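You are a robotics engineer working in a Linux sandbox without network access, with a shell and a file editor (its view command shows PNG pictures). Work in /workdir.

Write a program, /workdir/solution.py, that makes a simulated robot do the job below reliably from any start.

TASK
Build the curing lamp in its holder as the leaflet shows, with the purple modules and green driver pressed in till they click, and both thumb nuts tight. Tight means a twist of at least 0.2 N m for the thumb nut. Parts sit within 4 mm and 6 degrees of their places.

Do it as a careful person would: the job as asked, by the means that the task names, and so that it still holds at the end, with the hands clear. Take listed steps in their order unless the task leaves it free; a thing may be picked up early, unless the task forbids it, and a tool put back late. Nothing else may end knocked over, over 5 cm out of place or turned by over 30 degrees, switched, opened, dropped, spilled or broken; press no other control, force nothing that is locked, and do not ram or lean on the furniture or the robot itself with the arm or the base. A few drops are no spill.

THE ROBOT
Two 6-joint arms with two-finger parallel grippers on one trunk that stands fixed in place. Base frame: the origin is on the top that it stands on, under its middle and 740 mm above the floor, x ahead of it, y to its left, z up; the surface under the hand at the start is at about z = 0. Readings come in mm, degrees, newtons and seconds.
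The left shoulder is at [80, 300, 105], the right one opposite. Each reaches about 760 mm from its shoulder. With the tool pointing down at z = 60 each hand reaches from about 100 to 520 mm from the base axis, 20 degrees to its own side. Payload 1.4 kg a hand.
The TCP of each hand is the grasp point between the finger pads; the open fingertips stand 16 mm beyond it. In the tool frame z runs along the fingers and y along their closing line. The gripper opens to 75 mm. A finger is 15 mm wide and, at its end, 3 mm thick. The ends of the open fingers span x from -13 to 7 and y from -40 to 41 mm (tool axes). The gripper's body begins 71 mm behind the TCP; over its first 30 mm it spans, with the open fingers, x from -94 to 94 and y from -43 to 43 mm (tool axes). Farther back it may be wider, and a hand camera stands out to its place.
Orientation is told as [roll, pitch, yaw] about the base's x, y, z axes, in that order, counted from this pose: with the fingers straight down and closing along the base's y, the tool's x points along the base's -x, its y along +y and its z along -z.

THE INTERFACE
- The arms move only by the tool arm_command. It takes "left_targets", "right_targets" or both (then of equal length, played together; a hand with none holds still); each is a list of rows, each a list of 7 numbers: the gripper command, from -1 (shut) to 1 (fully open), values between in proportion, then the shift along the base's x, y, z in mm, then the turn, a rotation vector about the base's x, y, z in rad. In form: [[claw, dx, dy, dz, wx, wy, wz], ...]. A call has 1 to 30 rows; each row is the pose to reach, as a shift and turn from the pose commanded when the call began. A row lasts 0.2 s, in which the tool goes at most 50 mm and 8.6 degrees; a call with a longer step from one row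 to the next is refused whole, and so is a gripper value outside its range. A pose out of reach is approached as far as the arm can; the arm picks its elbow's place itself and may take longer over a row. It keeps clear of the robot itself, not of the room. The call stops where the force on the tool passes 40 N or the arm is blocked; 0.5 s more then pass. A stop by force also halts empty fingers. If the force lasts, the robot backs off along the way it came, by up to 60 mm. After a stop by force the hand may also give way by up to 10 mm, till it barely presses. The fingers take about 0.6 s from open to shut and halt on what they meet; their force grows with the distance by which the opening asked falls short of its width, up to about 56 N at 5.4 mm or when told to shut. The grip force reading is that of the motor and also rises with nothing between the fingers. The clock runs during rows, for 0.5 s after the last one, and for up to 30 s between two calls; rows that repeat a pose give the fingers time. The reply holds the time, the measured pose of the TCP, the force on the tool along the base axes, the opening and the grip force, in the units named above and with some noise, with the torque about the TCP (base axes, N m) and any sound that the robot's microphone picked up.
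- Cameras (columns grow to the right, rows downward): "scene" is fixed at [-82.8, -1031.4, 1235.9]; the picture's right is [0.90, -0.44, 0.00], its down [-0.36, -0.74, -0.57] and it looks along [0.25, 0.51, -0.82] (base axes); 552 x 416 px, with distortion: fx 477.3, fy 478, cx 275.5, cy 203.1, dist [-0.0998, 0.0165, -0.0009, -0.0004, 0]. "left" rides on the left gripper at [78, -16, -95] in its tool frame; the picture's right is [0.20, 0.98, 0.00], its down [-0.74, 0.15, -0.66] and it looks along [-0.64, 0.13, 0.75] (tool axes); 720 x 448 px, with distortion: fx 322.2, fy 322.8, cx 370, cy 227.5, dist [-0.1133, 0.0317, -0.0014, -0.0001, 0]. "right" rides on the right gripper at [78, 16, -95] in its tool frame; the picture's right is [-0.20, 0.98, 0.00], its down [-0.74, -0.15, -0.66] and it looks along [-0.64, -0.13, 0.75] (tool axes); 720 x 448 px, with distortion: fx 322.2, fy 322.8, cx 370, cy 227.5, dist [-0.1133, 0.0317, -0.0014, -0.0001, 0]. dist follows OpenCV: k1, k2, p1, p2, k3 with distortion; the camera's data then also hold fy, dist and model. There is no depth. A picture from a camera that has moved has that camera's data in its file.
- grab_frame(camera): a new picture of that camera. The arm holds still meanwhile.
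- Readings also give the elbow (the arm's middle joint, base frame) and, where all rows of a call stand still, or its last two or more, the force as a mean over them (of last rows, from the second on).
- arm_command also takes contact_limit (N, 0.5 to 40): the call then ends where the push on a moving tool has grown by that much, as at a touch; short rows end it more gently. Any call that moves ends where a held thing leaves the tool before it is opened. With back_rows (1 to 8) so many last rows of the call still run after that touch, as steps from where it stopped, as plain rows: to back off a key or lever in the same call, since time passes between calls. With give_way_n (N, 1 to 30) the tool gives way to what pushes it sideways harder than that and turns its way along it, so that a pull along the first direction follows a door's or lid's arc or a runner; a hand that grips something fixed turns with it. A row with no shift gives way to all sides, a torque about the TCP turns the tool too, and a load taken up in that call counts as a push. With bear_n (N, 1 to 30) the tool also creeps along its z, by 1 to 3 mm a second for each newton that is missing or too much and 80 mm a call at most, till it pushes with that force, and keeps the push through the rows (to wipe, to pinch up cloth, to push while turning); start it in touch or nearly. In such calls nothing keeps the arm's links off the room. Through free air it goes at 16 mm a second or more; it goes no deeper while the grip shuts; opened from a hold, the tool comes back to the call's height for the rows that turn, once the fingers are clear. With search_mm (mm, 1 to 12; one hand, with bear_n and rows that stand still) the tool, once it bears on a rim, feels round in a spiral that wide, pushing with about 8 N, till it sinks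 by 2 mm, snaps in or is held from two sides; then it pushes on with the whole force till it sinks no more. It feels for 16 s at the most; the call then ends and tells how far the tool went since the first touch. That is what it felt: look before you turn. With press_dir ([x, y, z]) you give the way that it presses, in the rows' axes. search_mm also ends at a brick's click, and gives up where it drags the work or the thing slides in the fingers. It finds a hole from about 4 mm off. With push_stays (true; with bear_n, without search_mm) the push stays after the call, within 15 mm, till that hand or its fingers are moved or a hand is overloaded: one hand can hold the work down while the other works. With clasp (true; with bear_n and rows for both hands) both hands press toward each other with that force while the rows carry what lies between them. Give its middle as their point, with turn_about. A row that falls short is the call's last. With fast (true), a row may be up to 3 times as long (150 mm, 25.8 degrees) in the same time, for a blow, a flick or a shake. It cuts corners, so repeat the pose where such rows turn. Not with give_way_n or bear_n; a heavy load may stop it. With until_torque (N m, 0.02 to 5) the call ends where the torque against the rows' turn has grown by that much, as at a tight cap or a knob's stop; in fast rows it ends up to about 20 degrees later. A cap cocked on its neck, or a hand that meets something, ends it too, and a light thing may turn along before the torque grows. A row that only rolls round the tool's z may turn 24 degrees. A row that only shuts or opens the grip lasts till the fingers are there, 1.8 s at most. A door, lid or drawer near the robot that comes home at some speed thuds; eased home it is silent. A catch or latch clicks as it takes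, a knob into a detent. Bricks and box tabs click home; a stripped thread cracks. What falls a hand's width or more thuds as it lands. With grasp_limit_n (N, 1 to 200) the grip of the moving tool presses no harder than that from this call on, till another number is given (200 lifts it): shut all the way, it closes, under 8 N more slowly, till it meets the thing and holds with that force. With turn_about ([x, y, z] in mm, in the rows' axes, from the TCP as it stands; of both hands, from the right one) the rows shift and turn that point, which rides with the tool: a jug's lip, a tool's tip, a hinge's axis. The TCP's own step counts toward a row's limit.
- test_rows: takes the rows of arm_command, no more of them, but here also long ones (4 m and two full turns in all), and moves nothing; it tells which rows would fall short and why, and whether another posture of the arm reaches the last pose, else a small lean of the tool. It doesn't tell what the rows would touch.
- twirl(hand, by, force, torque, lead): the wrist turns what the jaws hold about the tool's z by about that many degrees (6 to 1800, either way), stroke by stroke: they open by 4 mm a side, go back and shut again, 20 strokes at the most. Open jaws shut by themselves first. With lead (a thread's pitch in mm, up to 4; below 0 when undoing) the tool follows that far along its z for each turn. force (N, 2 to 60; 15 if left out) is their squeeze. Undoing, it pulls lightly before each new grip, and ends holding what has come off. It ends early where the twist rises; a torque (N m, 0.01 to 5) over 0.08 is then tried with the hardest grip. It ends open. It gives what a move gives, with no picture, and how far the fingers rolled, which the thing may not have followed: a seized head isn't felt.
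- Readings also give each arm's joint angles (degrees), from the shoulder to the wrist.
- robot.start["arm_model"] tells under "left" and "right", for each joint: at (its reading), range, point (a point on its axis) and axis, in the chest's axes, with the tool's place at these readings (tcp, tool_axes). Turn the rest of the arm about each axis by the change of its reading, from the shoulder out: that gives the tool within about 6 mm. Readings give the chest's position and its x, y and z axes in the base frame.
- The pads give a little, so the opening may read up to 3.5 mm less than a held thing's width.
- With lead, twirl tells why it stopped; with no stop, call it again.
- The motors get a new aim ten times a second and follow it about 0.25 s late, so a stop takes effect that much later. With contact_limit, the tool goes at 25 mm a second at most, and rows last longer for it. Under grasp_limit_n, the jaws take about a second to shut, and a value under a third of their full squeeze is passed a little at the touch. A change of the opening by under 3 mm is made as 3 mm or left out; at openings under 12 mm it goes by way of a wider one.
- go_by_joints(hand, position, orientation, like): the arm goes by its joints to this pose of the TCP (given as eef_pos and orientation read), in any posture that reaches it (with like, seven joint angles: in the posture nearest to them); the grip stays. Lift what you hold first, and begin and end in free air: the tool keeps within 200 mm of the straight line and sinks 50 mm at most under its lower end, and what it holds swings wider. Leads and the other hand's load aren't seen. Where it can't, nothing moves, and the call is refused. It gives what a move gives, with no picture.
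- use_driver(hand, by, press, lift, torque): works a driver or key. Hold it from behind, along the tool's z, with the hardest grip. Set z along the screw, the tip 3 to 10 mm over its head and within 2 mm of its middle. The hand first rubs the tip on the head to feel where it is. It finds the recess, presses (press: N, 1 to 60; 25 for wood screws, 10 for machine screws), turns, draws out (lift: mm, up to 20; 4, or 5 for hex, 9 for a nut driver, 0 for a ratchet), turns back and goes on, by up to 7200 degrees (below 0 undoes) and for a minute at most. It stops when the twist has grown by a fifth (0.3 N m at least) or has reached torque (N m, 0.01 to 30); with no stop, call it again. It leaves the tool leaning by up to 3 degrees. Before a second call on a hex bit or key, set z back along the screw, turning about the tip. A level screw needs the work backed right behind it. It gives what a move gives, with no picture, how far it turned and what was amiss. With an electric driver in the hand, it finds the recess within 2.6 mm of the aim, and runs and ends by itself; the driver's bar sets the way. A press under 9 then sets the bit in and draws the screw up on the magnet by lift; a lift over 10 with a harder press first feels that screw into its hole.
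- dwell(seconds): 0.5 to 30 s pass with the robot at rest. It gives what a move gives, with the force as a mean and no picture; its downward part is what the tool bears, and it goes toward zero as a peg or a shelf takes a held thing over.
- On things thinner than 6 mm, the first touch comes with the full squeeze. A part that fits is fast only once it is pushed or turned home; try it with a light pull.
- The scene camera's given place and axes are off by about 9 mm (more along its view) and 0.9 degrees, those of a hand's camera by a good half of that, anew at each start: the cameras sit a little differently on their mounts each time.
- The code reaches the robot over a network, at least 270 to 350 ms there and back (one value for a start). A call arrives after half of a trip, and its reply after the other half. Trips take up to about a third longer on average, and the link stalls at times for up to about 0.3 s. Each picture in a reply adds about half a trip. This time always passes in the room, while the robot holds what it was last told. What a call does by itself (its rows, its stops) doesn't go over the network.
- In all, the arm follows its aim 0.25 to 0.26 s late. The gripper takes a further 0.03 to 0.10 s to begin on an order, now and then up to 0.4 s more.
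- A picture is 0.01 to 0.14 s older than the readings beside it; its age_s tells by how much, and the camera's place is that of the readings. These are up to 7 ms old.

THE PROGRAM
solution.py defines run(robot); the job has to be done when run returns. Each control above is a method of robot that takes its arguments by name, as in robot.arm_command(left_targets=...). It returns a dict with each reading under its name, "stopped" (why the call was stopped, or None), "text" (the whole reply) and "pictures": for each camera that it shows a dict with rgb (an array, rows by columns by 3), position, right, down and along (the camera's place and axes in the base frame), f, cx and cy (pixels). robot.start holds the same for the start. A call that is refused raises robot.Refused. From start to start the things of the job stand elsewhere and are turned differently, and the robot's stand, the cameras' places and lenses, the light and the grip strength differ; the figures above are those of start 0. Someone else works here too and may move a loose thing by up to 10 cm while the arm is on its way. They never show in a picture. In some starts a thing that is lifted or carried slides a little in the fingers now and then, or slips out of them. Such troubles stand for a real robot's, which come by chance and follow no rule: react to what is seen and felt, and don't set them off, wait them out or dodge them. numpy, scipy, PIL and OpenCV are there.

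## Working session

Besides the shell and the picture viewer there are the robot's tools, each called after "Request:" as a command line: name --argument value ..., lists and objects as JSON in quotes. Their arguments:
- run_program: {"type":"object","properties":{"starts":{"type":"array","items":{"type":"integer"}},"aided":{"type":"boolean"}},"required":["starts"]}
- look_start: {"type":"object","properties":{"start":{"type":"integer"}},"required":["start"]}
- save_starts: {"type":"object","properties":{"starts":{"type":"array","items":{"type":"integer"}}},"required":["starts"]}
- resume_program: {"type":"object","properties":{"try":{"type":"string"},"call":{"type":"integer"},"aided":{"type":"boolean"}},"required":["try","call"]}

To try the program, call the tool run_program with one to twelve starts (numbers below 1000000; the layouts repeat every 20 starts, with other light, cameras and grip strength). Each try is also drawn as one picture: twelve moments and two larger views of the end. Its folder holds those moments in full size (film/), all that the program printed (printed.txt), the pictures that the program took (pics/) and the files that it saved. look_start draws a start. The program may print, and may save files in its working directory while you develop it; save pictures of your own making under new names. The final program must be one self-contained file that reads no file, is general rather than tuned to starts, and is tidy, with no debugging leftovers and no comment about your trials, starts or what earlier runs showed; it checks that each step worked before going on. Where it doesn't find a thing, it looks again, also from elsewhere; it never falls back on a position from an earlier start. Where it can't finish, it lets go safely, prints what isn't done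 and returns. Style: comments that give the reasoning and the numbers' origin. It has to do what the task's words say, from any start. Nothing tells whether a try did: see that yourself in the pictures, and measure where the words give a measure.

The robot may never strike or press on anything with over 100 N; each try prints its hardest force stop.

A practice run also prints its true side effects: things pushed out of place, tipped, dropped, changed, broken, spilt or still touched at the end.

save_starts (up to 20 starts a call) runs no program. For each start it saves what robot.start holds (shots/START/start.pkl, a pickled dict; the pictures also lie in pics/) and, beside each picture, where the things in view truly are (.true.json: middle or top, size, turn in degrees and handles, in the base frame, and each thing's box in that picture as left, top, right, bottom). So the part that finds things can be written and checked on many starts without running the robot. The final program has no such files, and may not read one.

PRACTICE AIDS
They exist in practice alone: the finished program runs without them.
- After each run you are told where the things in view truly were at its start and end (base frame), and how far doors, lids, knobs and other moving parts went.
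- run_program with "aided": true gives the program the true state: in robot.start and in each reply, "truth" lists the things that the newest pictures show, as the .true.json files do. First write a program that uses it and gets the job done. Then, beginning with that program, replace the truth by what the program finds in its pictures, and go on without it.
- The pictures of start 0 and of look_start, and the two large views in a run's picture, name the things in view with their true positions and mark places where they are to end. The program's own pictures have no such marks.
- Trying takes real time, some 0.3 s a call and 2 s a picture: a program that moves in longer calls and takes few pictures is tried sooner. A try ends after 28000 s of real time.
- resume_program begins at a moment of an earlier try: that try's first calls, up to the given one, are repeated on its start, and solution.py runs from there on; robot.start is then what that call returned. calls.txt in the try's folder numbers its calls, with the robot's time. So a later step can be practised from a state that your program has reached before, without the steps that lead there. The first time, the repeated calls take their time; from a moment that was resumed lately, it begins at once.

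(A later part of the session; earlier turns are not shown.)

View /workdir/runs/043_start211/film.png

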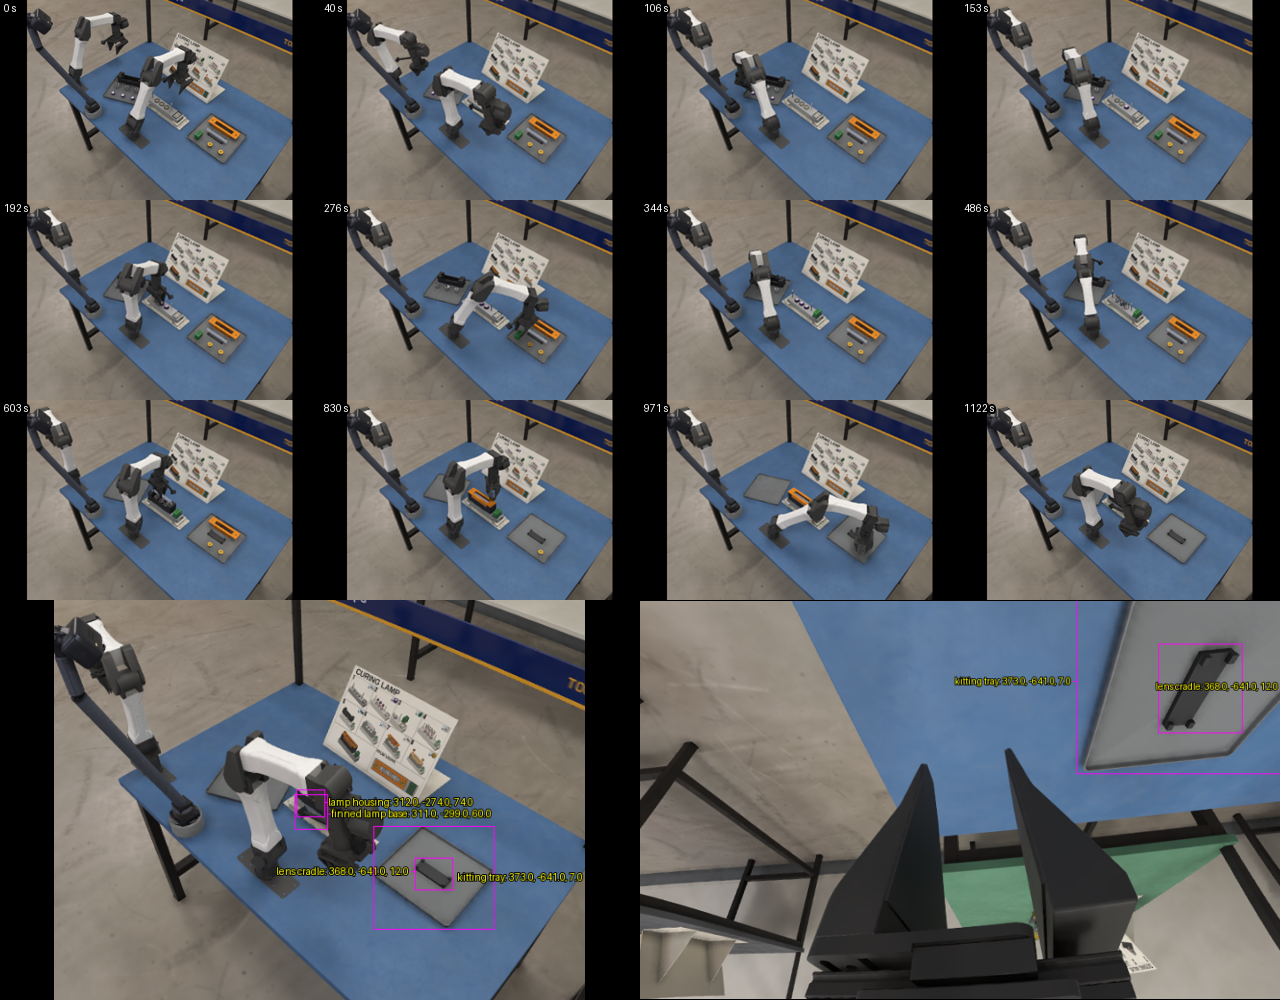

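```bash
cd /workdir && wc -l src/*.py && cat src/h_*.py | head -420
```

```text
   100 src/a_geom.py
   179 src/b_shape.py
   154 src/c_parts.py
   147 src/d_picture.py
    25 src/e1.py
    47 src/e2.py
    86 src/e_arm.py
   250 src/e_arm2.py
    32 src/explib.py
   179 src/f_view.py
   135 src/g_plan.py
   172 src/h_find.py
   573 src/i_job.py
    31 src/kin0.py
    38 src/x1.py
     6 src/x10.py
    10 src/x11.py
     5 src/x12.py
    14 src/x2.py
    96 src/x3.py
    17 src/x4.py
    17 src/x5.py
    15 src/x6.py
    32 src/x7.py
    36 src/x8.py
    13 src/x9.py
    54 src/xlib.py
  2463 total
# ---------------------------------------------------------------------------
# Finding the parts
# ---------------------------------------------------------------------------


def patch(kind, yaw):
    """For the map cells round a part: how far each is outside its outline, and on which side of its length."""
    cells = int((np.linalg.norm(kind.size[:2]) / 2 + 8) / View.PITCH)
    line = View.PITCH * np.arange(-cells, cells + 1)
    offsets = np.stack(np.meshgrid(line, line), axis=-1) @ turn(Z * yaw * DEG)[:2, :2]
    if kind.round:
        return np.linalg.norm(offsets, axis=-1) - kind.size[0] / 2, offsets[..., 0] > 0
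    return (np.abs(offsets) - kind.size[:2] / 2).max(axis=-1), offsets[..., 0] > 0


def unlikeness(view, kind):
    """A picture that is low where the colour is the part's."""
    tone = view.picture.tone
    if kind is not LENS:
        return tone @ kind.colour.astype(np.float32)
    # The lens is light and faintly blue. Dark things beside a strip mustn't make it count as light.
    light, blue = tone.mean(axis=2), tone[..., 2] - tone[..., 0]
    return np.minimum(2 * np.abs(blue - 0.15), 0.25) - np.maximum(light, np.median(light[view.clear > 0.5]) - 0.1)


def suggest(view, kind, lamp):
    """Poses at which the picture has a patch of the part's colour and outline."""
    foot = TRAY_FLOOR + (8 if kind is LENS else 0)  # the lens lies in its cradle
    top = foot + kind.size[2] * (1 if kind.round else 0.6)
    tone, seen, places = view.from_above(unlikeness(view, kind), top)
    eye, back = view.camera()[:3, 3], inverse(lamp.pose)
    wanted = seen & (np.linalg.norm(places - eye, axis=-1) < SIGHT)
    wanted[wanted] = ~HOLDER.blocks(apply(back, eye), apply(back, places[wanted]))
    yaws, scores = range(0, 1 if kind.round else 180, 15), []
    for yaw in yaws:
        outside, side = patch(kind, yaw)
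        depth = 2.5 if kind is REFLECTOR else 10  # only a reflector's rim is sure to be bright
        core, share = mean_over(tone, seen, (outside <= 0) & (outside > -depth))
        bands = [mean_over(tone, seen, (outside > 2) & (outside < 8) & half)[0] for half in (side, ~side)]
        around = np.minimum(*bands) if kind is LENS else np.mean(bands, axis=0)
        scores.append((around - core) * (share > 0.7) * wanted)
    best = np.argmax(scores, axis=0)
    return [upright(places[cell] * [1, 1, 0] + foot * Z, yaws[best[cell]])
            for cell in peaks(np.max(scores, axis=0), 0.1, max(15, kind.size[1] / 4), 12 if kind.round else 4)]


def refine(picture, kind, start, spread, covers, slack):
    """Fits a part's edges from a close start. slack: how far a long one may be off lengthwise."""
    fit = Fit(picture, kind.shape, start, spread, covers, 6)
    if kind.long:  # the long edges have outvoted the ends so far
        along = lattice((0, slack, 0), (1, 0.4, 1)) @ fit.pose[:3, :3].T
        fit = Fit(picture, kind.shape, picture.slide(kind.shape, fit.pose, covers, along, 1.5)[1], spread, covers, 3)
    return fit


def brass(picture, pose):
    """Whether a nut's top has its colour: there red is near three times blue, and on grey things about equal."""
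    top = apply(pose, [turn(Z * angle * DEG) @ at(8, 0, NUT.size[2]) for angle in range(0, 360, 15)])
    red, _, blue = sample(picture.tone, picture.pixels(top)[None])[0].T
    return np.median(red - blue) > np.log(1.7)


def fit_standing(view, kind, pose, things, span, twist=0, upset=False):
    """Fits a part that stands within span mm and twist degrees of a pose. An upset one may lean on something."""
    camera, covers = view.camera(), view.covers(things)
    given = pose = inverse(camera) @ pose
    pitch = 0 if kind.round else 500 / kind.size[1]  # degrees for 4 mm at its ends
    for span, fineness, twist in ((span, 2, twist), (2, 0.7, pitch / 2)):
        shifts = lattice((span, span, 0), (fineness,) * 3) @ camera[:3, :3]
        yaws = lattice([twist], [pitch * fineness / 2])[:, 0] if pitch else [0]
        tries = [view.picture.slide(kind.shape, pose @ upright(0 * Z, yaw), covers, shifts, 1 + fineness)
                 for yaw in yaws]
        pose = max(tries, key=lambda tried: tried[0])[1]
    spread = (6, 6, 5, 1, 1, 0.01 if kind.round else 5)
    best = refine(view.picture, kind, pose, spread, covers, 14)
    if kind in (REFLECTOR, NUT):  # a highlight may have passed for the outline, so they get other starts too
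        for start, scale in ((given, 1), (pose, 0.975), (given, 0.975)):
            if best.share < 0.8 and (scale == 1 or best.share > 0.4):
                fit = refine(view.picture, kind, frame(scale * start[:3, 3], start[:3, :3]), spread, covers, 14)
                best = fit if fit.share > best.share else best
    if kind is NUT and not brass(view.picture, best.pose):  # its few edges may be found on a screw or a tray's corner
        best.share = 0.0
    if upset and not kind.round:
        middle, shifts = best.pose @ frame(Z * kind.size[2] / 2), lattice((8, 8, 0), (2, 2, 2)) @ camera[:3, :3]
        leans = [(pitch, 0) for pitch in (0, 7, -7, 14, -14)] + [(0, roll) for roll in (12, -12) if kind is not LENS]
        spread = (8, 8, 8, 5, 0.5 if kind is LENS else 5, 5)  # a rod's roll doesn't show
        for lean in leans:
            start = middle @ nudge([0, 0, 0, *lean, 0]) @ frame(-Z * kind.size[2] / 2)
            start = view.picture.slide(kind.shape, start, covers, shifts, 2.5)[1]
            start = Fit(view.picture, kind.shape, start, spread, covers, 9).pose
            fit = refine(view.picture, kind, start, spread, covers, 14)
            best = fit if fit.share > best.share + 0.02 else best
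    return best


def evidence(fit, picture, credit=0):
    """The share of edges found, on that one of the part's four sides on which it is least.

    credit: so many samples count as found on each side, for a part that needn't be wholly in view.
    """
    if not fit.count:
        return 0.0
    along = unit(picture.pixels(apply(fit.pose, fit.place + Y)) - picture.pixels(apply(fit.pose, fit.place)))
    sides = np.round(np.arctan2(dot(fit.normal, along[:, ::-1] * [-1, 1]), dot(fit.normal, along)) / DEG / 90) % 4
    return min((fit.found[sides == side].sum() + credit) / ((sides == side).sum() + max(credit, 1))
               for side in range(4))


def fit_held(view, part):
    """Fits the part in the hand. Between flat pads it can slide along them and swing about their closing line."""
    tool, covers = inverse(view.arm.mount()), view.hand_covers()[:1]
    shifts, tries = lattice((9, 0, 9), (1, 1, 1)) @ tool[:3, :3].T, []
    for swing in range(-12, 13, 4):
        swung = tool @ frame(8 * Z, turn(Y * swing * DEG)) @ frame(-8 * Z) @ part.taken
        contrast, pose = view.picture.slide(part.shape, swung, covers, shifts, 2)
        moved = np.linalg.norm(pose[:3, 3] - swung[:3, 3])
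        tries.append((contrast - 0.01 * moved - 0.01 * abs(swing), pose))
    across = np.abs(part.taken[1, :3])
    spread = np.r_[2.5 - 2 * across, 0.7 + 2 * across] * [1, 1, 1, 1, 1, 0.01 if part.kind.round else 1]
    kept = Fit(view.picture, part.shape, tool @ part.taken, spread / 2.5, covers, 4)
    slid = refine(view.picture, part.kind, max(tries, key=lambda tried: tried[0])[1], spread, covers, 8)
    # The sides of a long part fit anywhere along it, so its ends get more say.
    merits = [(fit.share + evidence(fit, view.picture, 2)) / 2 if part.kind.long else fit.share for fit in (kept, slid)]
    return slid if merits[1] > merits[0] + 0.06 else kept


def look_at_load(arm):
    """Sees how the part sits in the hand by now. Returns the view."""
    view, part = look(arm), arm.load
    fit = fit_held(view, part)
    say('in hand', round(fit.share, 2), fit.count, step_of(arm.mount() @ fit.pose @ inverse(part.taken)), 'tip', apply(inverse(arm.mount() @ fit.pose), 16 * Z)[2].round(1))  #DBG
    if fit.share > 0.45:
        part.grip = arm.mount() @ fit.pose
        view.held = [(part.shape, part.grip)]
    return view


def fit_lamp(view, lamp, things, span):
    """Fits the lamp within span mm of where it is thought to be."""
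    camera, covers = view.camera(), view.covers(things)
    expected = inverse(camera) @ lamp.pose
    shifts = lattice((span, span, span / 2), (1, 1, 1.5)) @ camera[:3, :3]
    start = view.picture.slide(lamp.shape, expected, covers, shifts, 1.5)[1]
    spread = span * np.array([0.35, 0.35, 0.3, 0.04, 0.04, 0.09])  # the span is about three deviations
    return Fit(view.picture, lamp.shape, expected, spread, covers, 4, start)


def level(pose):
    return upright(pose[:3, 3], yaw_of(pose))


def find_parts(view, kind, lamp, upset):
    """The parts of a kind that stand on the trays or the table.

    One that is upset, as after a fall, may lie askew and close to other things, so less is asked of its sighting.
    """
    camera, parts, doubt = view.camera(), [], 0.1 * upset
    span, twist = (6, 0) if kind.round else (10, 90) if kind is DRIVER else (24, 15)  # how far a patch may be off
    for pose in suggest(view, kind, lamp):
        fit = fit_standing(view, kind, pose, [lamp], span, twist, upset)
        found, sure = camera @ fit.pose, evidence(fit, view.picture)
        note('find', kind.name, fit.share, sure, fit.count, found, np.linalg.norm(fit.pose[:3, 3]))  #DBG
        far = found[0, 3] > 445  # there stands the leaflet, whose drawings look like the parts
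        stands = (-8 < found[2, 3] < pose[2, 3] + (22 if upset else 12)
                  and HOLDER.distance(apply(inverse(lamp.pose) @ found, 0 * Z)) > (5 if upset else 14))
        fits = fit.share > (0.75 if kind is LENS else 0.6) - doubt and sure > (0.55 if far else 0.35 - doubt)
        if stands and fits and fit.count > 30:
            merit = sure - np.linalg.norm(fit.pose[:3, 3]) / 400  # from 0.5 close by to -0.6 at the limit of sight
            if kind.round and (far or fit.share < 0.75):  # a small circle is easily mistaken
                merit -= 1.5
            parts.append(Part(kind, found if upset else level(found), merit))
    return parts
```

```bash
cd /workdir && sed -n 1,300p src/i_job.py
```

```text
# ---------------------------------------------------------------------------
# Bringing a held part home
# ---------------------------------------------------------------------------


class Trouble(Exception):
    """The job can't go on."""


class Miss(Exception):
    """An attempt went wrong, and another may work."""


class Fitting:
    """A held part on its way to a seat. Heights count from the seat; x and y are the anchor's."""

    LIGHT = -2.5 * Z  # N; a push that just overcomes the friction of the joints
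    REST = 2.6        # a module waits on its catch at 2 mm, and on the rim of its socket at 3.5

    def __init__(self, arm, anchor, seat=np.eye(4)):
        self.arm, self.anchor, self.seat, self.kind = arm, anchor, seat, arm.load.kind

    def tool(self, height, x=0.0, y=0.0, turned=np.eye(3)):
        part = frame(self.seat[:3, 3] + (x, y, height), turned @ self.seat[:3, :3])
        return self.anchor.pose @ part @ inverse(self.arm.load.grip)

    def offset(self):
        return (inverse(self.anchor.pose) @ self.arm.pose() @ self.arm.load.grip - self.seat)[:3, 3]

    def height(self):
        return self.offset()[2]

    def sink(self, height):
        """Eases the part down and then leans on it. Pushed in free air it would drift aside."""
        poses = [self.tool(h) for h in np.r_[np.linspace(self.height(), height, 6)[1:], height, height]]
        self.arm.creep(poses, np.outer([0, 0, 0, 0, 0.5, 1, 1], self.LIGHT))
        say('sink', round(height, 1), self.offset(), self.arm['contact_force'])  #DBG

    def search(self, radius=9):
        """Rubs the part round in a spiral on what holds it up. It trails the command by several mm.

        A long part has to meet two holes or slots, so it is also turned to and fro.
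        """
        height = self.height() - 1
        radii = np.r_[np.linspace(2, radius, 5 * radius), radius * np.linspace(0.75, 0, 4), 0]
        wiggle = self.kind.long * np.minimum(radii / 3, 3) * np.sin(1.3 * np.arange(len(radii)))
        self.arm.creep([self.tool(height, r * np.cos(0.8 * i), r * np.sin(0.8 * i), turn(Z * yaw * DEG))
                        for i, (r, yaw) in enumerate(zip(radii, wiggle))], self.LIGHT)
        say('SEARCH', radius, self.offset())  #DBG

    def lower(self):
        """Brings the part down in stages, with ever wider searches where it is held up. Returns whether it is down."""
        radius, ledge = 0, np.inf
        while self.arm.holds() and not self.arm.astray:
            aim = self.height() - max(6, self.kind.guide / 6)
            aim = aim if aim > self.REST else -1
            self.sink(aim)
            *aside, height = self.offset()
            if height < self.REST and aim < 0:
                return True
            if height < self.kind.guide - 8:  # it is well in its guide, so the hand needn't pull against that
                self.seat = shifted(self.seat, [*(aside - np.clip(aside, -1.5, 1.5)), 0])
            if height > aim + 2.5:
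                if self.kind.long and height < min(12, ledge - 6):
                    look_at_load(self.arm)  # it may be down already, having slid in the fingers on the way
                    if self.height() < self.REST:
                        return True
                radius, ledge = (9, height) if height < ledge - 6 else (radius + 3, ledge)
                if radius > 15:
                    break
                self.search(radius)
        return False

    def hook(self):
        """The lens has about a millimetre of room at each end. So one end goes in first and slides up to its wall."""
        def tool(end, depth, y, tilt):
            rise = self.kind.size[1] / 2 * np.sin(tilt * DEG)
            return self.tool(self.kind.guide - depth + rise, 0, end * y, turn(-X * end * tilt * DEG))

        end = max((-1, 1), key=lambda end: self.arm.linkage.room(self.arm.solve(tool(end, 0, 0, 5))))
        self.arm.settle(tool(end, -3, -3.5, 5), 0.8)
        self.arm.creep([tool(end, depth, -3.5, 5) for depth in (-1, 1, 3, 5, 6, 6)])
        say('hook in', end, self.offset())  #DBG
        self.arm.creep([tool(end, 6, y, 5) for y in (-2, -0.5, 1, 2.5, 3.5, 3.5)])
        say('hook at wall', self.offset(), self.arm['contact_force'])  #DBG
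        self.arm.creep([tool(end, 6, 3.5, tilt) for tilt in np.linspace(5, 0, 8)], 1.0 * end * self.anchor.pose[:3, 1])
        say('hook level', self.offset(), self.arm['contact_force'])  #DBG

    def centre(self):
        """Draws the lens back from the wall that it was set against."""
        y = 0.0
        for _ in range(4):
            if abs(self.offset()[1]) > 0.5:
                y -= self.offset()[1]
                self.arm.creep([self.tool(0.5, 0, y)] * 3)
                say('centre', y, self.offset())  #DBG

    def click(self):
        """Presses till the catch snaps, which takes about 15 N."""
        snaps, posture, push = self.arm.link.snaps, self.arm.joints, 3
        for goal in (12, 16, 19, 22, 26):
            pushes = np.r_[np.linspace(push, goal, 2 + (goal - push) // 3)[1:], goal]
            self.arm.send([posture] * len(pushes), np.outer(pushes, -Z))
            push = goal
            say('press', goal, self.arm.link.snaps > snaps, self.offset(), step_of(inverse(self.arm.pose(posture)) @ self.arm.pose())[3:], self.arm['contact_force'])  #DBG
            if self.arm.link.snaps > snaps or self.arm.astray:
                break
        if not self.arm.astray:
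            self.arm.send([posture] * 5, np.outer(np.linspace(push, 2, 6)[1:], -Z))

    def fast(self):
        """Whether the part stays down in a light pull. A loose one comes up over half the way, in spite of friction."""
        height, posture = self.height(), self.arm.joints
        self.arm.send([posture] * 4, np.outer([1, 3, 5, 5], Z))
        rise = self.height() - height
        say('pull', rise, self.arm.spring(5), self.arm['contact_force'])  #DBG
        self.arm.send([posture] * 2)
        return self.arm.holds() and rise < max(2, self.arm.spring(5) / 3)

    def caught(self):
        """Whether something holds the part from the sides. A free one follows 6 of the 10 mm, a held one 2."""
        height, ends = self.height() - 4, []
        for y in (5, -5, 0):
            self.arm.go(self.tool(height, 0, y), 0.3)
            ends.append(self.offset()[1])
        say('caught', ends[0] - ends[1], self.offset())  #DBG
        return ends[0] - ends[1] < 3.5

    def sweep(self, height, angles):
        """Postures that turn the part by these angles in turn, as far as the joints have room."""
        postures = (self.arm.solve(self.tool(height, turned=turn(Z * angle * DEG))) for angle in angles)
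        return list(takewhile(lambda joints: self.arm.linkage.room(joints) > 2, postures))

    def start_thread(self):
        """Sets a nut onto the chamfer of its stud, and turns it on under a light push."""
        self.sink(-2)
        if not self.caught():
            self.search()
            if not self.caught():
                return False
        # Far out the wrist can turn only a little, so there it begins with a turn back.
        height = self.height() - 1
        on = self.sweep(height, range(0, -200, -5))
        back = self.sweep(height, range(0, 120 - 5 * len(on), 5))
        for path in (back, back[::-1] + on):
            if path:
                self.arm.follow(path, pace=2, forces=self.LIGHT, fast=True)
        say('started', 5 * len(on), 5 * len(back), self.offset(), self.arm['moment'])  #DBG
        return self.fast()

    def insert(self):
        """Takes the part from just over its guide to its seat. Returns whether it is home."""
        if self.kind is NUT:
            return self.start_thread()
        if self.kind is LENS:
            self.hook()
        snaps, down = self.arm.link.snaps, self.lower()
        if self.kind is LENS and down:
            self.centre()
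        if self.kind not in (MODULE, DRIVER):
            return down
        if not self.arm.holds() or self.arm.astray:
            return False
        self.click()
        return self.arm.link.snaps > snaps or self.fast()


# ---------------------------------------------------------------------------
# The job
# ---------------------------------------------------------------------------


class Job:
    # Where a hand looks from when it seeks something. The radius, height and lean of each ring
    # show the table from about 155, 80 and 285 mm off the arm's foot outward.
    RINGS = ((180, 190, 10), (120, 165, 3), (300, 180, 15))
    AZIMUTHS = (0, 35, 70, -35, -70)

    def __init__(self, robot):
        self.link = Link(robot)
        self.calibration = Calibration(self.link.arms)
        self.steps = list(STEPS)  # those that are still to do
        self.arms = []            # those that are calibrated
        self.lamp = None          # the base with all that is mounted on it
        self.loose = []           # sightings of parts, the best first
        self.snags = []           # places where a finger has landed
        self.upset = None         # the kind of a part that has fallen, or doesn't show as it should
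        self.twists = []          # to which the nuts were tightened, N m

    def travel(self, arm, pose):
        for other in self.link.arms:
            if other is not arm:
                other.park()
        if arm.load is None:
            return arm.travel(pose, HIGH)
        # Any part that is still to come may stand anywhere, since someone may have moved it.
        level = TRAY_FLOOR + max([28] + [kind.size[2] for kind, _, _ in self.steps[1:]])
        return arm.travel(pose, Relief(level, apply(self.lamp.pose, self.lamp.shape.points)))

    def look_from(self, arm, *vantage):
        arm.opening = 4  # shut fingers hide least
        self.travel(arm, arm.vantage(*vantage))
        return look(arm)

    # ----- Getting to know the robot and the table -----

    def calibrate(self, arm):
        """Finds the lamp with this arm's camera and views it from all round. Returns the views."""
        calibration, views = self.calibration, []
        vantages = [(azimuth, *ring) for ring in self.RINGS for azimuth in self.AZIMUTHS]
        if calibration.lamp is not None:
            vantages = [arm.overlook(calibration.lamp[:3, 3], aside) for aside in (0, 15, -15)]
        for vantage in vantages:
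            views.append(self.look_from(arm, *vantage))
            fit = find_lamp(views[-1])
            say('first', arm.side, fit and (round(fit.share, 2), fit.count))  #DBG
            if fit and fit.share > 0.7:
                calibration.add_lamp(views[-1], fit)
                break
        else:
            return []
        # Near and far and to both sides, so that every joint's error shows.
        for aside, radius, lean in ((-45, 200, 10), (-30, 440, 20), (30, 440, 20), (45, 200, 10)):
            lamp = calibration.lamp
            azimuth = np.clip(bearing(lamp[:3, 3] - arm.linkage.foot) + aside, -70, 70)
            radius = min(radius, 320 / np.cos(azimuth * DEG))  # the hand stays short of the leaflet
            view = self.look_from(arm, azimuth, radius, 165, lean, lamp[:3, 3])
            views.append(view)
            fit = find_lamp(view)
            if not fit or fit.share < 0.7:  # a ring may be hidden, but by now the lamp's place is roughly known
                expected = inverse(view.camera()) @ lamp
                fit = Fit(view.picture, LAMP, expected, (9, 9, 9, 2, 2, 2), view.hand_covers(), 14)
            say('cal', round(fit.share, 2), fit.count, step_of(inverse(calibration.lamp) @ view.camera() @ fit.pose))  #DBG
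            if fit.share > 0.7 and fit.count > 80:
                calibration.add_lamp(view, fit)
        self.arms.append(arm)
        return views

    def prepare(self):
        """Calibrates the arms, and enters the parts that showed meanwhile."""
        right, left = self.link.arms
        for arm in (right, left):
            view = View(arm, self.link.robot.start['pictures'][arm.side])
            self.calibration.add_fingers(view, find_fingers(view))
        views = []
        for arm in (right, left, right):  # an arm that didn't find the lamp may learn of it from the other
            if arm not in self.arms:
                views += self.calibrate(arm)
        if not self.arms:
            raise Trouble('the lamp base was not found')
        self.lamp = Thing(Assembly((BASE, np.eye(4))), self.calibration.lamp)
        for view in views:
            self.notice(view)

    def known(self, kind, least=Part.DOUBTFUL):
        """The best sightings of a kind, as many as there are parts left."""
        parts = [part for part in self.loose if part.kind is kind and part.merit > least]
        return parts[:sum(step[0] is kind for step in self.steps)]

    def notice(self, view):
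        """Enters the parts that a view shows. One that is missing loses merit, but still counts as an obstacle."""
        sightings, self.loose = self.loose, []
        for part in sightings:
            part.merit -= 0.4 * view.shows(part)
        for kind in dict.fromkeys(step[0] for step in self.steps):
            sightings += find_parts(view, kind, self.lamp, kind is self.upset)
        for part in sorted(sightings, key=lambda part: -part.merit):
            if not any(part.overlaps(other) for other in self.loose):
                self.loose.append(part)

    def forget(self, part):
        self.loose = [other for other in self.loose if not other.overlaps(part)]

    def obstacles(self, part):
        return [self.lamp] + self.snags + [other for other in self.loose if not other.overlaps(part)]

    def survey(self, kind):
        """Looks over the table till a part of this kind turns up. Failing that, it takes the part to be upset."""
        say('SURVEY', kind.name, stamp())  #DBG
        views = []
        for radius, height, lean in self.RINGS:
            for arm in sorted(self.arms, key=lambda arm: arm.parked):
                for azimuth in sorted(self.AZIMUTHS):
                    views.append(self.look_from(arm, azimuth, radius, height, lean))
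                    self.notice(views[-1])
                    if self.known(kind):
                        return
        self.upset = kind
        for view in views:
            self.notice(view)

    def seek(self, kind):
        """The sightings to go by. A doubtful one serves only if the part has fallen, or a survey gave no better."""
        if not self.known(kind, -np.inf if kind is self.upset else Part.DOUBTFUL):
            self.survey(kind)
        parts = self.known(kind) or self.known(kind, -np.inf)[:1]
        if not parts:
            raise Trouble(f'no {kind.name} was found')
        return parts[:1] if parts[0].pose[2, 3] > DECK - 10 else parts  # one on the lamp is in the way of the others
```

```bash
cd /workdir && sed -n 300,573p src/i_job.py
```

```text
    def track_lamp(self, view, span, things=()):
        """The base has a millimetre of play in its holder, and the calibration errs by up to four."""
        fit = fit_lamp(view, self.lamp, things, span)
        say('lamp', round(fit.share, 2), fit.count, step_of(inverse(self.lamp.pose) @ view.camera() @ fit.pose))  #DBG
        if fit.share > 0.5 and fit.count > 30:
            self.lamp.pose = view.camera() @ fit.pose

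    # ----- Moving a part -----

    def plan(self, kind, goal):
        """The easiest way to bring one of the parts of a kind to a goal."""
        for _ in range(2):
            ways = [best_transfer(self.arms, part, goal, self.obstacles(part)) for part in self.seek(kind)]
            way = min(ways, key=lambda way: way.cost)
            if way.cost < np.inf:
                return way
            say('NO WAY', kind.name, [(p.kind.name, p.pose[:3, 3]) for p in self.loose])  #DBG
            self.loose, self.snags = [], []  # what seems to be in the way may have been moved, or misread
        raise Trouble(f'the {kind.name} is out of reach')

    def confirm(self, way, span, twist=0, around=True):
        """Looks whether the part is still there and, with around, whether the fingers still have room."""
        view, part, upset = look(way.arm), way.part, way.part.kind is self.upset
        mark('hover' if twist else 'middle' if around else 'near')  #DBG
        fit = fit_standing(view, part.kind, part.pose, [self.lamp], span, twist, upset)
        say('refit', span, round(fit.share, 2), fit.count, round(evidence(fit, view.picture, 2), 2), step_of(inverse(part.pose) @ view.camera() @ fit.pose), (view.camera() @ fit.pose)[2, 3].round(1))  #DBG
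        self.forget(part)
        # A long part's sides fit anywhere along it, so its ends count too; close up, the fingers hide much of them.
        if fit.share < 0.48 or evidence(fit, view.picture, 2) < (0.28 if around else 0.2):
            say('NOT THERE', true_near(part.pose, part.kind))  #DBG
            raise Miss
        part.pose = view.camera() @ fit.pose if upset else level(view.camera() @ fit.pose)
        self.loose.append(Part(part.kind, part.pose, 1.0))
        if around:
            self.notice(view)
            if effort(way.arm, part.pose @ way.grasp.pose, way.grasp.opening, 15, self.obstacles(part)) == np.inf:
                say('REPLAN')  #DBG
                raise Miss

    def pick(self, way):
        """Takes the part. It may be moved at any time, so the hand looks three times on its way down."""
        arm, part, grasp = way.arm, way.part, way.grasp
        part.pose = way.origin

        def tool(height):
            return part.pose @ frame(height * Z) @ grasp.pose

        over = part.kind.size[2] - part.kind.tip + 8
        arm.opening = grasp.opening
        # Higher than the tallest part, and drawn back to have both ends in view.
        self.travel(arm, tool(max(over + 27, 62)) @ frame(X * part.kind.size[1] / 4))
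        self.confirm(way, 20, 6)
        arm.go(tool(over + 10))
        arm.settle(tool(over), 2.5)
        self.confirm(way, 6)
        arm.settle(tool(over), 2.0)
        if arm.descend(tool, over, 4):
            self.confirm(way, 3, around=False)
            arm.settle(tool(0), 1.2)
        say('at grasp', step_of(inverse(tool(0)) @ arm.pose()))  #DBG
        if arm.pose()[2, 3] > tool(3.5)[2, 3]:  # a finger has landed on something; the next grasp keeps off there
            say('SNAG', true_near(part.pose, part.kind, self, arm))  #DBG
            tips = apply(arm.pose(), [(0, side * (grasp.opening / 2 + 1.5), 16) for side in (-1, 1)])
            self.snags += [Thing(SNAG, frame(tip)) for tip in tips]
            raise Miss
        self.forget(part)
        arm.grip(0, grasp_limit_n=part.kind.squeeze)
        say('grip', arm['grip_width'], arm['grip_force'])  #DBG
        if arm.astray or abs(arm['grip_width'] - grasp.width + 1) > 3:  # the pads give by about 1 mm
            say('BAD GRIP', true_near(part.pose, part.kind, self, arm))  #DBG
            raise Miss
        part.grip = part.taken = inverse(arm.pose()) @ part.pose
        part.grip[1, 3] = 0  # the fingers have centred it
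        way.origin, arm.load, arm.width = part.pose, part, arm['grip_width']

    def sight(self, fitting, span):
        """Sees how the part sits in the hand and where the lamp is. In one picture, the arm's errors drop out."""
        if not fitting.arm.holds():
            raise Miss
        self.track_lamp(look_at_load(fitting.arm), span)
        mark('over' if span > 3 else 'close')  #DBG
        say('aligned', fitting.offset())  #DBG

    def align(self, fitting):
        """Brings the held part just over its guide."""
        arm, kind = fitting.arm, fitting.kind
        pose = fitting.tool(kind.guide + 20)  # from here the seat shows in front of a small part
        if kind.long:
            # It would hide the lamp but for one stud, so the hand first stands aside, clear of the arm's own foot.
            asides = [shifted(pose, pose[:3, :3] @ at(back, across * np.sign(arm.seat[1, 3]), 0) * [1, 1, 0])
                      for back, across in ((60, -90), (60, -60), (0, 100))]
            pose = next((aside for aside in asides if arm.radius(aside) > 135), pose)
        self.travel(arm, pose)
        self.sight(fitting, 7)
        if kind.long:
            self.travel(arm, fitting.tool(kind.guide + 14))
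        for _ in range(3):
            arm.settle(fitting.tool(kind.guide + 3), 1.5)
            self.sight(fitting, 1.5 if kind.long else 3)
            if np.linalg.norm(fitting.offset()[:2]) < 4:  # after a larger correction, look again
                break
        inject(self)  #DBG
        arm.settle(fitting.tool(kind.guide + 3), 0.5)

    def release(self, way):
        arm, part = way.arm, way.part
        arm.send([arm.joints])  # ends the push, or the hand would drop as the fingers open
        part.pose, arm.load = arm.pose() @ part.grip, None
        arm.grip(way.grasp.width + 10)
        arm.go(shifted(arm.pose(), (part.kind.size[2] + 20) * Z))

    def deliver(self, way):
        """Takes the held part to its seat and lets go of it."""
        seat = inverse(self.lamp.pose) @ way.goal
        for _ in range(3):
            fitting = Fitting(way.arm, self.lamp, seat)
            self.align(fitting)
            if fitting.insert():
                return self.release(way)
            if not way.arm.holds():
                break
            say('AGAIN', stamp())  #DBG
        raise Miss

    def seated(self, way, seat):
        """Looks whether the part lies on its seat, and returns just where."""
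        view, part = look(way.arm), way.part
        mark('after')  #DBG
        self.track_lamp(view, 4, [part])
        expected = inverse(view.camera()) @ self.lamp.pose @ seat
        spread = (2, 2, 0.5, 1, 1, 0.01 if part.kind.round else 1)
        fit = Fit(view.picture, part.shape, expected, spread, view.covers([self.lamp]), 6)
        miss = step_of(inverse(expected) @ fit.pose)
        say('seated', round(fit.share, 2), fit.count, miss, true_near(self.lamp.pose @ seat, part.kind))  #DBG
        if fit.share < 0.45 or np.linalg.norm(miss[:3]) > 4:  # the task allows 4 mm
            say('NOT SEATED')  #DBG
            self.loose.insert(0, Part(part.kind, level(part.pose), 2.0))
            raise Miss
        # A long part has a millimetre of play; what goes beyond that is an error of the view.
        return seat @ upright(np.clip(miss[:3], -1, 1) * [1, 1, 0], miss[5]) if part.kind.long else seat

    def start_over(self, way):
        """Frees the hand after a miss, and looks where the part is now."""
        arm, part, places = way.arm, way.part, [way.origin[:3, 3]]
        if arm.holds():
            say('PUT BACK')  #DBG
            fitting = Fitting(arm, Thing(None, way.origin))
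            self.travel(arm, fitting.tool(20))
            arm.settle(fitting.tool(9), 1.2)
            for height in (3, -1):
                fitting.sink(height)
            self.release(way)
            self.loose.insert(0, Part(part.kind, level(part.pose), 0.5))
        else:
            if arm.load:  # it has slipped out, and the arm stopped there
                say('LOST', arm['grip_width'], arm.pose()[:3, 3], true_near(arm.pose(), part.kind, self, arm))  #DBG
                self.upset = part.kind
                places.append(arm.pose()[:3, 3])
                if np.linalg.norm((arm.pose() @ part.grip - way.goal)[:2, 3]) < 20:  # it may have dropped onto its seat
                    self.loose.insert(0, Part(part.kind, way.goal, 2.0))
            arm.load = None
            arm.grip(way.grasp.opening)
            arm.go(shifted(arm.pose(), part.kind.size[2] * Z))
        for place in places:
            self.notice(self.look_from(arm, *arm.overlook(place)))

    def mount(self, kind, seat):
        """Brings a part of this kind home, and returns its pose on the lamp."""
        for _ in range(8):
            way = self.plan(kind, self.lamp.pose @ seat)
            say('==', kind.name, way.arm.side, 'lean', way.grasp.lean, 'cost', round(way.cost, 1), way.part.pose[:3, 3], 'merit', round(way.part.merit, 2), 'known', len(self.loose), stamp())  #DBG
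            try:
                self.pick(way)
                self.deliver(way)
                return seat if kind is NUT else self.seated(way, seat)  # a nut has stood a pull already
            except Miss:
                self.start_over(way)
        raise Trouble(f'the {kind.name} could not be mounted')

    # ----- The nuts -----

    def stroke(self, arm, pose, grasp):
        """The postures of the widest clockwise turn that the arm can give a nut."""
        tools = [pose @ upright(0 * Z, yaw) @ grasp.pose for yaw in range(0, 360, 5)]
        postures = [arm.solve(tool) for tool in tools if effort(arm, tool, 36, 8, []) < np.inf]
        postures.sort(key=lambda joints: joints[5])
        gaps = np.flatnonzero(np.diff([joints[5] for joints in postures]) > 8) + 1
        return max(np.split(np.array(postures), gaps), key=len)

    def tighten(self, seat):
        """Runs a nut down in strokes of the wrist, and pulls it tight."""
        end = shifted(seat, -6 * Z)  # where it ends; the pads are long enough for all the way
        grasps = [Grasp(NUT, 0, lean) for lean in (0, 6, 12, 18)]
        choices = [(self.stroke(arm, self.lamp.pose @ end, grasp), arm, grasp) for arm in self.arms for grasp in grasps]
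        path, arm, grasp = max(choices, key=lambda choice: len(choice[0]) - 1.5 * choice[2].lean)
        say('stroke', arm.side, grasp.lean, 5 * len(path), stamp())  #DBG
        if len(path) < 12:
            raise Trouble('a thumb nut is out of reach')
        arm.opening = 38
        self.travel(arm, shifted(arm.pose(path[len(path) // 2]), 25 * Z))
        self.track_lamp(look(arm), 7, [Thing(NUT.shape, self.lamp.pose @ seat)])
        path = self.stroke(arm, self.lamp.pose @ end, grasp)
        arm.go(arm.pose(path[len(path) // 2]), 0.3)
        arm.follow(path[len(path) // 2::-1], pace=3, fast=True)
        idle, turned = [0.07], 0  # the twist that the wrist's own friction shows, N m
        while turned < 3000:      # 6 mm of a 1 mm thread take 2200 degrees
            arm.grip(0, grasp_limit_n=35)
            if abs(arm['grip_width'] - 25) > 3:
                raise Trouble('a thumb nut came off its stud')
            whole = arm.follow(path, pace=3, fast=True, until_torque=0.15)
            twist, done = arm['moment'][2], path[:1 + np.searchsorted(path[:, 5], arm.joints[5])]
            say('turned', whole, 5 * len(done), twist, arm['contact_force'], arm['grip_width'])  #DBG
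            turned += max(5 * len(done), 100)
            arm.grip(36)
            arm.follow(done[::-1], pace=3, fast=True)
            if whole and twist < np.median(idle) + 0.08:
                idle.append(twist)
                continue
            twist = self.pull_tight(arm, path, np.median(idle))
            if twist > 0.28:  # the task's 0.2 N m, and the 0.08 by which the friction varies
                self.twists.append(twist)
                arm.go(shifted(arm.pose(), 30 * Z))
                return
        raise Trouble('a thumb nut does not get tight')

    def pull_tight(self, arm, path, idle):
        """Turns on in small steps with the full grip till the nut is well tight. Returns the twist that it took."""
        arm.grip(0, grasp_limit_n=200)
        twist = 0.0
        for joints in path[1:11]:
            arm.send([joints] * 2)
            twist = max(twist, arm['moment'][2] - idle)
            say('tight', round(twist, 2), arm['moment'][2], arm['contact_force'], arm.joints[5].round(1))  #DBG
            if twist > 0.35:
                break
        arm.grip(36)
        arm.follow(path[:1])
        return twist

    def build(self):
        if self.lamp is None:  #DBG
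            self.prepare()  #DBG
        #FINAL self.prepare()
        while self.steps:
            save(self)  #DBG
            kind, y, z = self.steps[0]
            seat = self.mount(kind, frame((0, y, z)))
            if kind is NUT:
                self.tighten(seat)
                seat = shifted(seat, -5.5 * Z)
            # A reflector has play on its module, so its edges are no guide to the lamp.
            self.lamp.shape.members.append((kind.shape.blank() if kind is REFLECTOR else kind.shape, seat))
            self.steps, self.snags, self.upset = self.steps[1:], [], None

    def withdraw(self):
        for arm in self.link.arms:
            if arm['grip_force'] > 3:  # still shut on a nut
                arm.grip(min(arm['grip_width'] + 12, 75))
            arm.park()


def run(robot):
    robot = Spy(robot)  #DBG
    job = Job(robot)
    job = restore(job, robot)  #DBG
    try:
        job.build()
        print(f'Done: {job.link.snaps} clicks heard, nuts tightened to', *np.round(job.twists, 2), 'N m')
    except Trouble as trouble:
        print(f'Not done, as {trouble}:', ', '.join(step[0].name for step in job.steps))
    finally:  #DBG
        finish(job)  #DBG
    job.withdraw()
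```

```bash
cd /workdir && cat src/c_parts.py; cat src/g_plan.py
```

```text
# ---------------------------------------------------------------------------
# The lamp, its parts and the hand. Sizes are measured from the hand cameras'
# pictures. A part's origin is the middle of its foot, with y along its length.
# ---------------------------------------------------------------------------

DECK = 45.7                     # top of the finned base above the table
TRAY_FLOOR = 4.0
MIDDLE = 25.0                   # middle socket, from the middle of the base
SOCKETS = (MIDDLE - 40, MIDDLE, MIDDLE + 40)
STUDS = (MIDDLE - 78, MIDDLE + 78)
STUD_TOP = 113.0
DRIVER_SOCKET = -100.0


def at(x, y, z):
    return np.array([x, y, z], float)


def lamp_shape(holder):
    shape = Shape(3, one_colour=False)
    shape.box((-27.3, -124, 5), (27.3, 124, DECK - 0.1))
    shape.box((-44.5, -159.5, 0.3), (44.5, 159.5, 5))
    for y in SOCKETS:
        middle = at(0, y, DECK)
        for radius, hollow in ((7.83, False), (4.76, True)):
            shape.circle(middle + 0.2 * Z, radius, GOLD, hollow=hollow, mark=True)
        for radius, hollow in ((15.96, False), (12.75, True)):
            shape.circle(middle, radius, DARK, -Z, hollow)
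            shape.circle(middle + 3.5 * Z, radius, DARK, Z, hollow)
    middle = at(0, DRIVER_SOCKET, DECK)
    for half, hollow in (((25.67, 16.5), False), ((22.85, 14.03), True)):
        shape.rectangle(middle, np.array(half), DARK, -Z, hollow)
        shape.rectangle(middle + 4.6 * Z, np.array(half), DARK, Z, hollow)
    for x in (-10.5, 10.5):
        shape.rectangle(middle + at(x, 0, 0.2), np.array([2.42, 6.9]), GOLD, mark=True)
    for y in STUDS:
        shape.roller((0, y, DECK), (0, y, STUD_TOP), 2.95, ANY, ends=False)
        shape.circle(at(0, y, STUD_TOP), 2.6, ANY)
    if holder:
        shape.spacing = 6
        shape.rectangle(5.4 * Z, np.array([45.0, 159.85]), ON_BLUE)
        shape.rectangle(0 * Z, np.array([45.0, 159.85]), ON_BLUE, -Z)
    return shape


def holder_shape():
    """Roughly what the empty lamp hides."""
    shape = Shape()
    shape.box((-45, -160, 0), (45, 160, 6))
    shape.box((-38, -138, 0), (38, 138, 22))
    shape.box((-30, -126, 0), (30, 126, DECK + 4))
    return shape


def module_shape():
    shape = Shape(2)
    shape.roller(0.8 * Z, 13.1 * Z, 11.81, PURPLE)  # the outline lies on the chamfers
    shape.circle(13.9 * Z, 8.53, BRIGHT, mark=True)
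    return shape


def reflector_shape():
    shape = Shape(2)
    shape.roller(0 * Z, 27.8 * Z, 16.5, ANY, ends=False)
    shape.circle(-0.4 * Z, 16.5, ANY, -Z)
    for radius in (16.5, 14.9):
        shape.circle(27.85 * Z, radius, ANY, mark=True)
    return shape


def nut_shape():
    shape = Shape(2)
    shape.roller(0 * Z, 6.2 * Z, 7.0)
    shape.roller(6.2 * Z, 15.45 * Z, 13.0, ANY)  # it mirrors what is round it
    shape.circle(15.5 * Z, 3.4, DARK, mark=True)
    return shape


def driver_shape():
    shape = Shape(2.5)
    shape.box((-21.6, -12.6, 0.7), (21.6, 12.6, 35.65), GREEN)  # the outline lies on the rounded edges
    for slot in range(-3, 4):
        shape.rectangle(at(5 * slot, 0, 36.2), np.array([1.0, 9.0]), DARK, mark=True)
    return shape


def housing_shape():
    shape = Shape(3)
    for side in (-1, 1):
        shape.box((-24.95, side * 68.2, 0), (24.95, side * 91.9, 56), DARK)
        shape.box((-24.95, side * 61.15, 0), (24.95, side * 68.2, 37.25), DARK)
        shape.box((side * 20, -61.15, 0), (side * 24.95, 61.15, 35.3), DARK)
        for cheek in (-1, 1):
            shape.box((cheek * 10.8, side * 61.15, 37.25), (cheek * 24.95, side * 68.2, 56), DARK)
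        shape.circle(at(0, side * 78, 56), 3.96, DARK, mark=True)
    return shape


def hood_shape():
    shape = Shape(3)
    for side in (-1, 1):
        shape.box((-24.9, side * 58, 19.45), (24.9, side * 91.9, 23.85), ORANGE)
        shape.box((side * 12, -58, 19.45), (side * 24.9, 58, 23.85), ORANGE)
        shape.box((side * 20.8, -59.2, 0), (side * 25, 59.2, 19.45), ORANGE)
        shape.circle(at(0, side * 78, 23.85), 3.86, DARK, mark=True)
    return shape


def lens_shape():
    shape = Shape(2)
    shape.roller((0, -66.7, 10), (0, 66.7, 10), 9.86, PALE)
    return shape


def snag_shape():
    """Stands for whatever a fingertip has landed on."""
    shape = Shape()
    shape.box((-5, -5, -6), (5, 5, 0))
    return shape


def finger_shape(opening):
    """Both fingers in the tool's frame: wedges whose side toward the camera is upright."""
    shape = Shape(1.5)
    # Cross sections: z, the two ends in x, and the two faces in y beyond half the opening.
    sections = ((15.95, (6.2, -5.7), (-0.1, 2.8)), (-10.7, (6.2, -29.1), (0.7, 7.55)),
                (-48.0, (6.2, -62.3), (3.25, 23.1)))
    for side in (-1, 1):
        corners = [[(x, side * (opening / 2 + y), z) for x in xs for y in ys] for z, xs, ys in sections]
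        shape.fill(corners[0] + corners[1], DARK)
        shape.fill(corners[1] + corners[2], DARK)
    x, _, z = shape.samples[:, 0].T
    shape.samples = shape.samples[(z > -47) & (x > -42) & (np.abs(z + 10.7) > 0.01)]  # the rest is hidden
    return shape


@lru_cache(maxsize=None)
def hand_shape(opening):
    """The fingers with their slides, the gripper's body and the wrist."""
    shape = finger_shape(opening)
    for side in (-1, 1):
        shape.box((-72, side * opening / 2, -47), (8, side * (opening / 2 + 27), -62))
    shape.box((-94, -66, -60), (10, 66, -110))
    shape.box((-94, -50, -110), (10, 50, -270))
    return shape


def camera_shape():
    shape = Shape()
    shape.fill([(x, y, z) for x, z in ((10, -110), (62, -105), (95, -79), (110, -98), (77, -135), (10, -150))
                for y in (-42, 42)])
    return shape


# ---------------------------------------------------------------------------
# Kinds of part, and the choice of arm and grasp
# ---------------------------------------------------------------------------


class Kind:
    """What the job needs to know of a kind of part.

    size: along x, y and z. colour: weights whose sum is lower on its top than round it.
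    tip: height of the fingertips over the foot in a grasp, so that they clear what the
    part goes into. guide: height over its seat at which that begins to guide it.
    weight: in N, from how far it makes the arm sag. grasps: yaws of the hand to the
    part, none if it is round. squeeze: in N; thin walls get less than the full grip.
    """

    def __init__(self, name, shape, size, colour, tip, guide, weight, grasps=(), squeeze=200):
        self.name, self.shape, self.size, self.colour = name, shape, np.array(size, float), colour
        self.tip, self.guide, self.weight, self.squeeze = tip, guide, weight, squeeze
        self.round, self.long, self.grasps = not grasps, size[1] > 100, grasps or (0,)
        self.turns = range(0, 360, 15 if self.round else 180)  # all look alike


MODULE = Kind('light module', module_shape(), (24, 24, 14), PURPLE, 8, 3.5, 0.1)
DRIVER = Kind('driver', driver_shape(), (44, 26, 36), GREEN, 16, 4.6, 0.6, (0, 90))
REFLECTOR = Kind('reflector', reflector_shape(), (33, 33, 28), BRIGHT, 14, 9.5, 0.2, squeeze=30)
HOUSING = Kind('housing', housing_shape(), (50, 184, 56), DARK, 15, STUD_TOP - DECK, 2.6, (90,))
LENS = Kind('rod lens', lens_shape(), (20, 135, 20), PALE, 4.5, 18.75, 1.0, (90,))
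HOOD = Kind('hood', hood_shape(), (50, 184, 24), ORANGE, 7, 19, 0.6, (90,))
NUT = Kind('thumb nut', nut_shape(), (26, 26, 16), GOLD, 7, 2, 0.3)


# The leaflet's steps: the kind of part, and where along the base and how high its foot comes to rest.
STEPS = ([(MODULE, y, DECK) for y in SOCKETS] + [(DRIVER, DRIVER_SOCKET, DECK)]
         + [(REFLECTOR, y, 50.5) for y in SOCKETS]
         + [(HOUSING, MIDDLE, DECK), (LENS, MIDDLE, 82), (HOOD, MIDDLE, 83)]
         + [(NUT, y, STUD_TOP - 0.5) for y in STUDS])


class Thing:
    def __init__(self, shape, pose):
        self.shape, self.pose = shape, pose


class Part(Thing):
    """A part, and how well it was seen. In the tool's frame: how it was taken, and how it is held by now."""

    DOUBTFUL = -0.7  # a merit below that of any clear sighting

    def __init__(self, kind, pose, merit=0.0):
        super().__init__(kind.shape, pose)
        self.kind, self.merit, self.taken, self.grip = kind, merit, None, None

    def overlaps(self, other):
        """Whether the two would fill the same place, so that one sighting is old or false."""
        spines, room = [], -6  # mm that sightings may err by
        for part in (self, other):
            half = part.kind.size[:2] / 2
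            spines.append(apply(part.pose, np.outer(np.linspace(-1, 1, 15), [*(half - half.min()), 0]))[:, :2])
            room += half.min()
        return np.linalg.norm(spines[0][:, None] - spines[1], axis=-1).min() < room


class Grasp:
    """The tool's pose in a part's frame. The hand may lean about the closing line, which adds reach.

    Where others stand close by, it may open with less to spare, or take a long part off its middle.
    """

    def __init__(self, kind, yaw, lean, spare=18, aside=0):
        self.kind, self.lean = kind, lean
        self.width = kind.size[0 if yaw else 1]
        self.opening = self.width + spare
        self.cost = (lean / 8) ** 2 + (18 - spare) / 2 + abs(aside) / 2
        # The part's axis passes the middle of the pads' share of it, 10 mm from the tips at most.
        pose = hand_at(0 * Z, yaw, lean)
        pads = apply(pose, (0, 0, 16 - min(kind.size[2] - kind.tip, 20) / 2))
        self.pose = shifted(pose, at(-pads[0], aside - pads[1], kind.tip - apply(pose, (6.2, 0, 16))[2]))


def clearance(tool, opening, things):
    """Least distance of the hand and its camera from the things, and from the table."""
    hand, back = hand_shape(opening), inverse(tool)
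    least = min(20, apply(tool, CAMERA.points)[:, 2].min() - 20)
    tips = apply(tool, hand.points[hand.points[:, 2] > 0])
    for thing in things:
        points = apply(back @ thing.pose, thing.shape.points)
        points = points[(np.abs(points[:, 0]) < 130) & (np.abs(points[:, 1]) < 90)]
        if len(points):
            least = min(least, hand.distance(points).min(), CAMERA.distance(points).min(),
                        thing.shape.distance(apply(inverse(thing.pose), tips)).min())
    return least


def effort(arm, tool, opening, lift, things):
    """A cost for holding a part in this pose: infinite where the hand can't be, high where it is tight."""
    postures = [arm.solve(shifted(tool, height * Z)) for height in (0, lift)]
    room = min(arm.linkage.room(joints) for joints in postures)
    # Nearer than this to the swivel, the hand or its camera would meet the arm's own foot.
    inner = np.linalg.norm((apply(tool, [(0, 0, 0), (100, 0, -90), (-90, 0, -90)]) - arm.linkage.foot)[:, :2], axis=1)
    if room < 2 or inner.min() < 90:
        return np.inf
    gap = clearance(tool, opening, things)
    if gap < 1.5:
        return np.inf
    # A nearly straight elbow holds the tool unsteadily, and a nut needs room to turn clockwise.
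    elbow, roll = postures[0][[2, 5]]
    return 30 / gap + 10 / room + 200 / (inner.min() - 80) + max(40 - elbow, 0) ** 2 / 25 + abs(roll + 40) / 50


def easiest(arm, pose, grasp, opening, lift, things):
    """The best of a part's equivalent poses for this grasp, with its cost."""
    poses = [pose @ upright(0 * Z, yaw) for yaw in grasp.kind.turns]
    costs = [effort(arm, turned @ grasp.pose, opening, lift, things) for turned in poses]
    return min(costs), poses[np.argmin(costs)]


class Transfer:
    """One way to take a part from where it stands to a goal."""

    def __init__(self, arm, grasp, part, goal, things):
        self.arm, self.grasp, self.part, self.goal = arm, grasp, part, None
        self.cost, self.origin = easiest(arm, part.pose, grasp, grasp.opening, 15, things)
        if self.cost < np.inf:
            cost, self.goal = easiest(arm, goal, grasp, grasp.width + 10, part.kind.guide + 6, things)
            self.cost += cost + grasp.cost


def best_transfer(arms, part, goal, things):
    kind, ways = part.kind, []
    for spare, aside in [(18, 0), (10, 0)] + [(spare, aside) for spare in (18, 10) for aside in (-25, 25) if kind.long]:
        ways += [Transfer(arm, Grasp(kind, yaw, lean, spare, aside), part, goal, things)
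                 for arm in arms for yaw in kind.grasps for lean in range(0, 31, 6)]
        if min(way.cost for way in ways) < 30:  # roomy enough
            break
    return min(ways, key=lambda way: way.cost)
```

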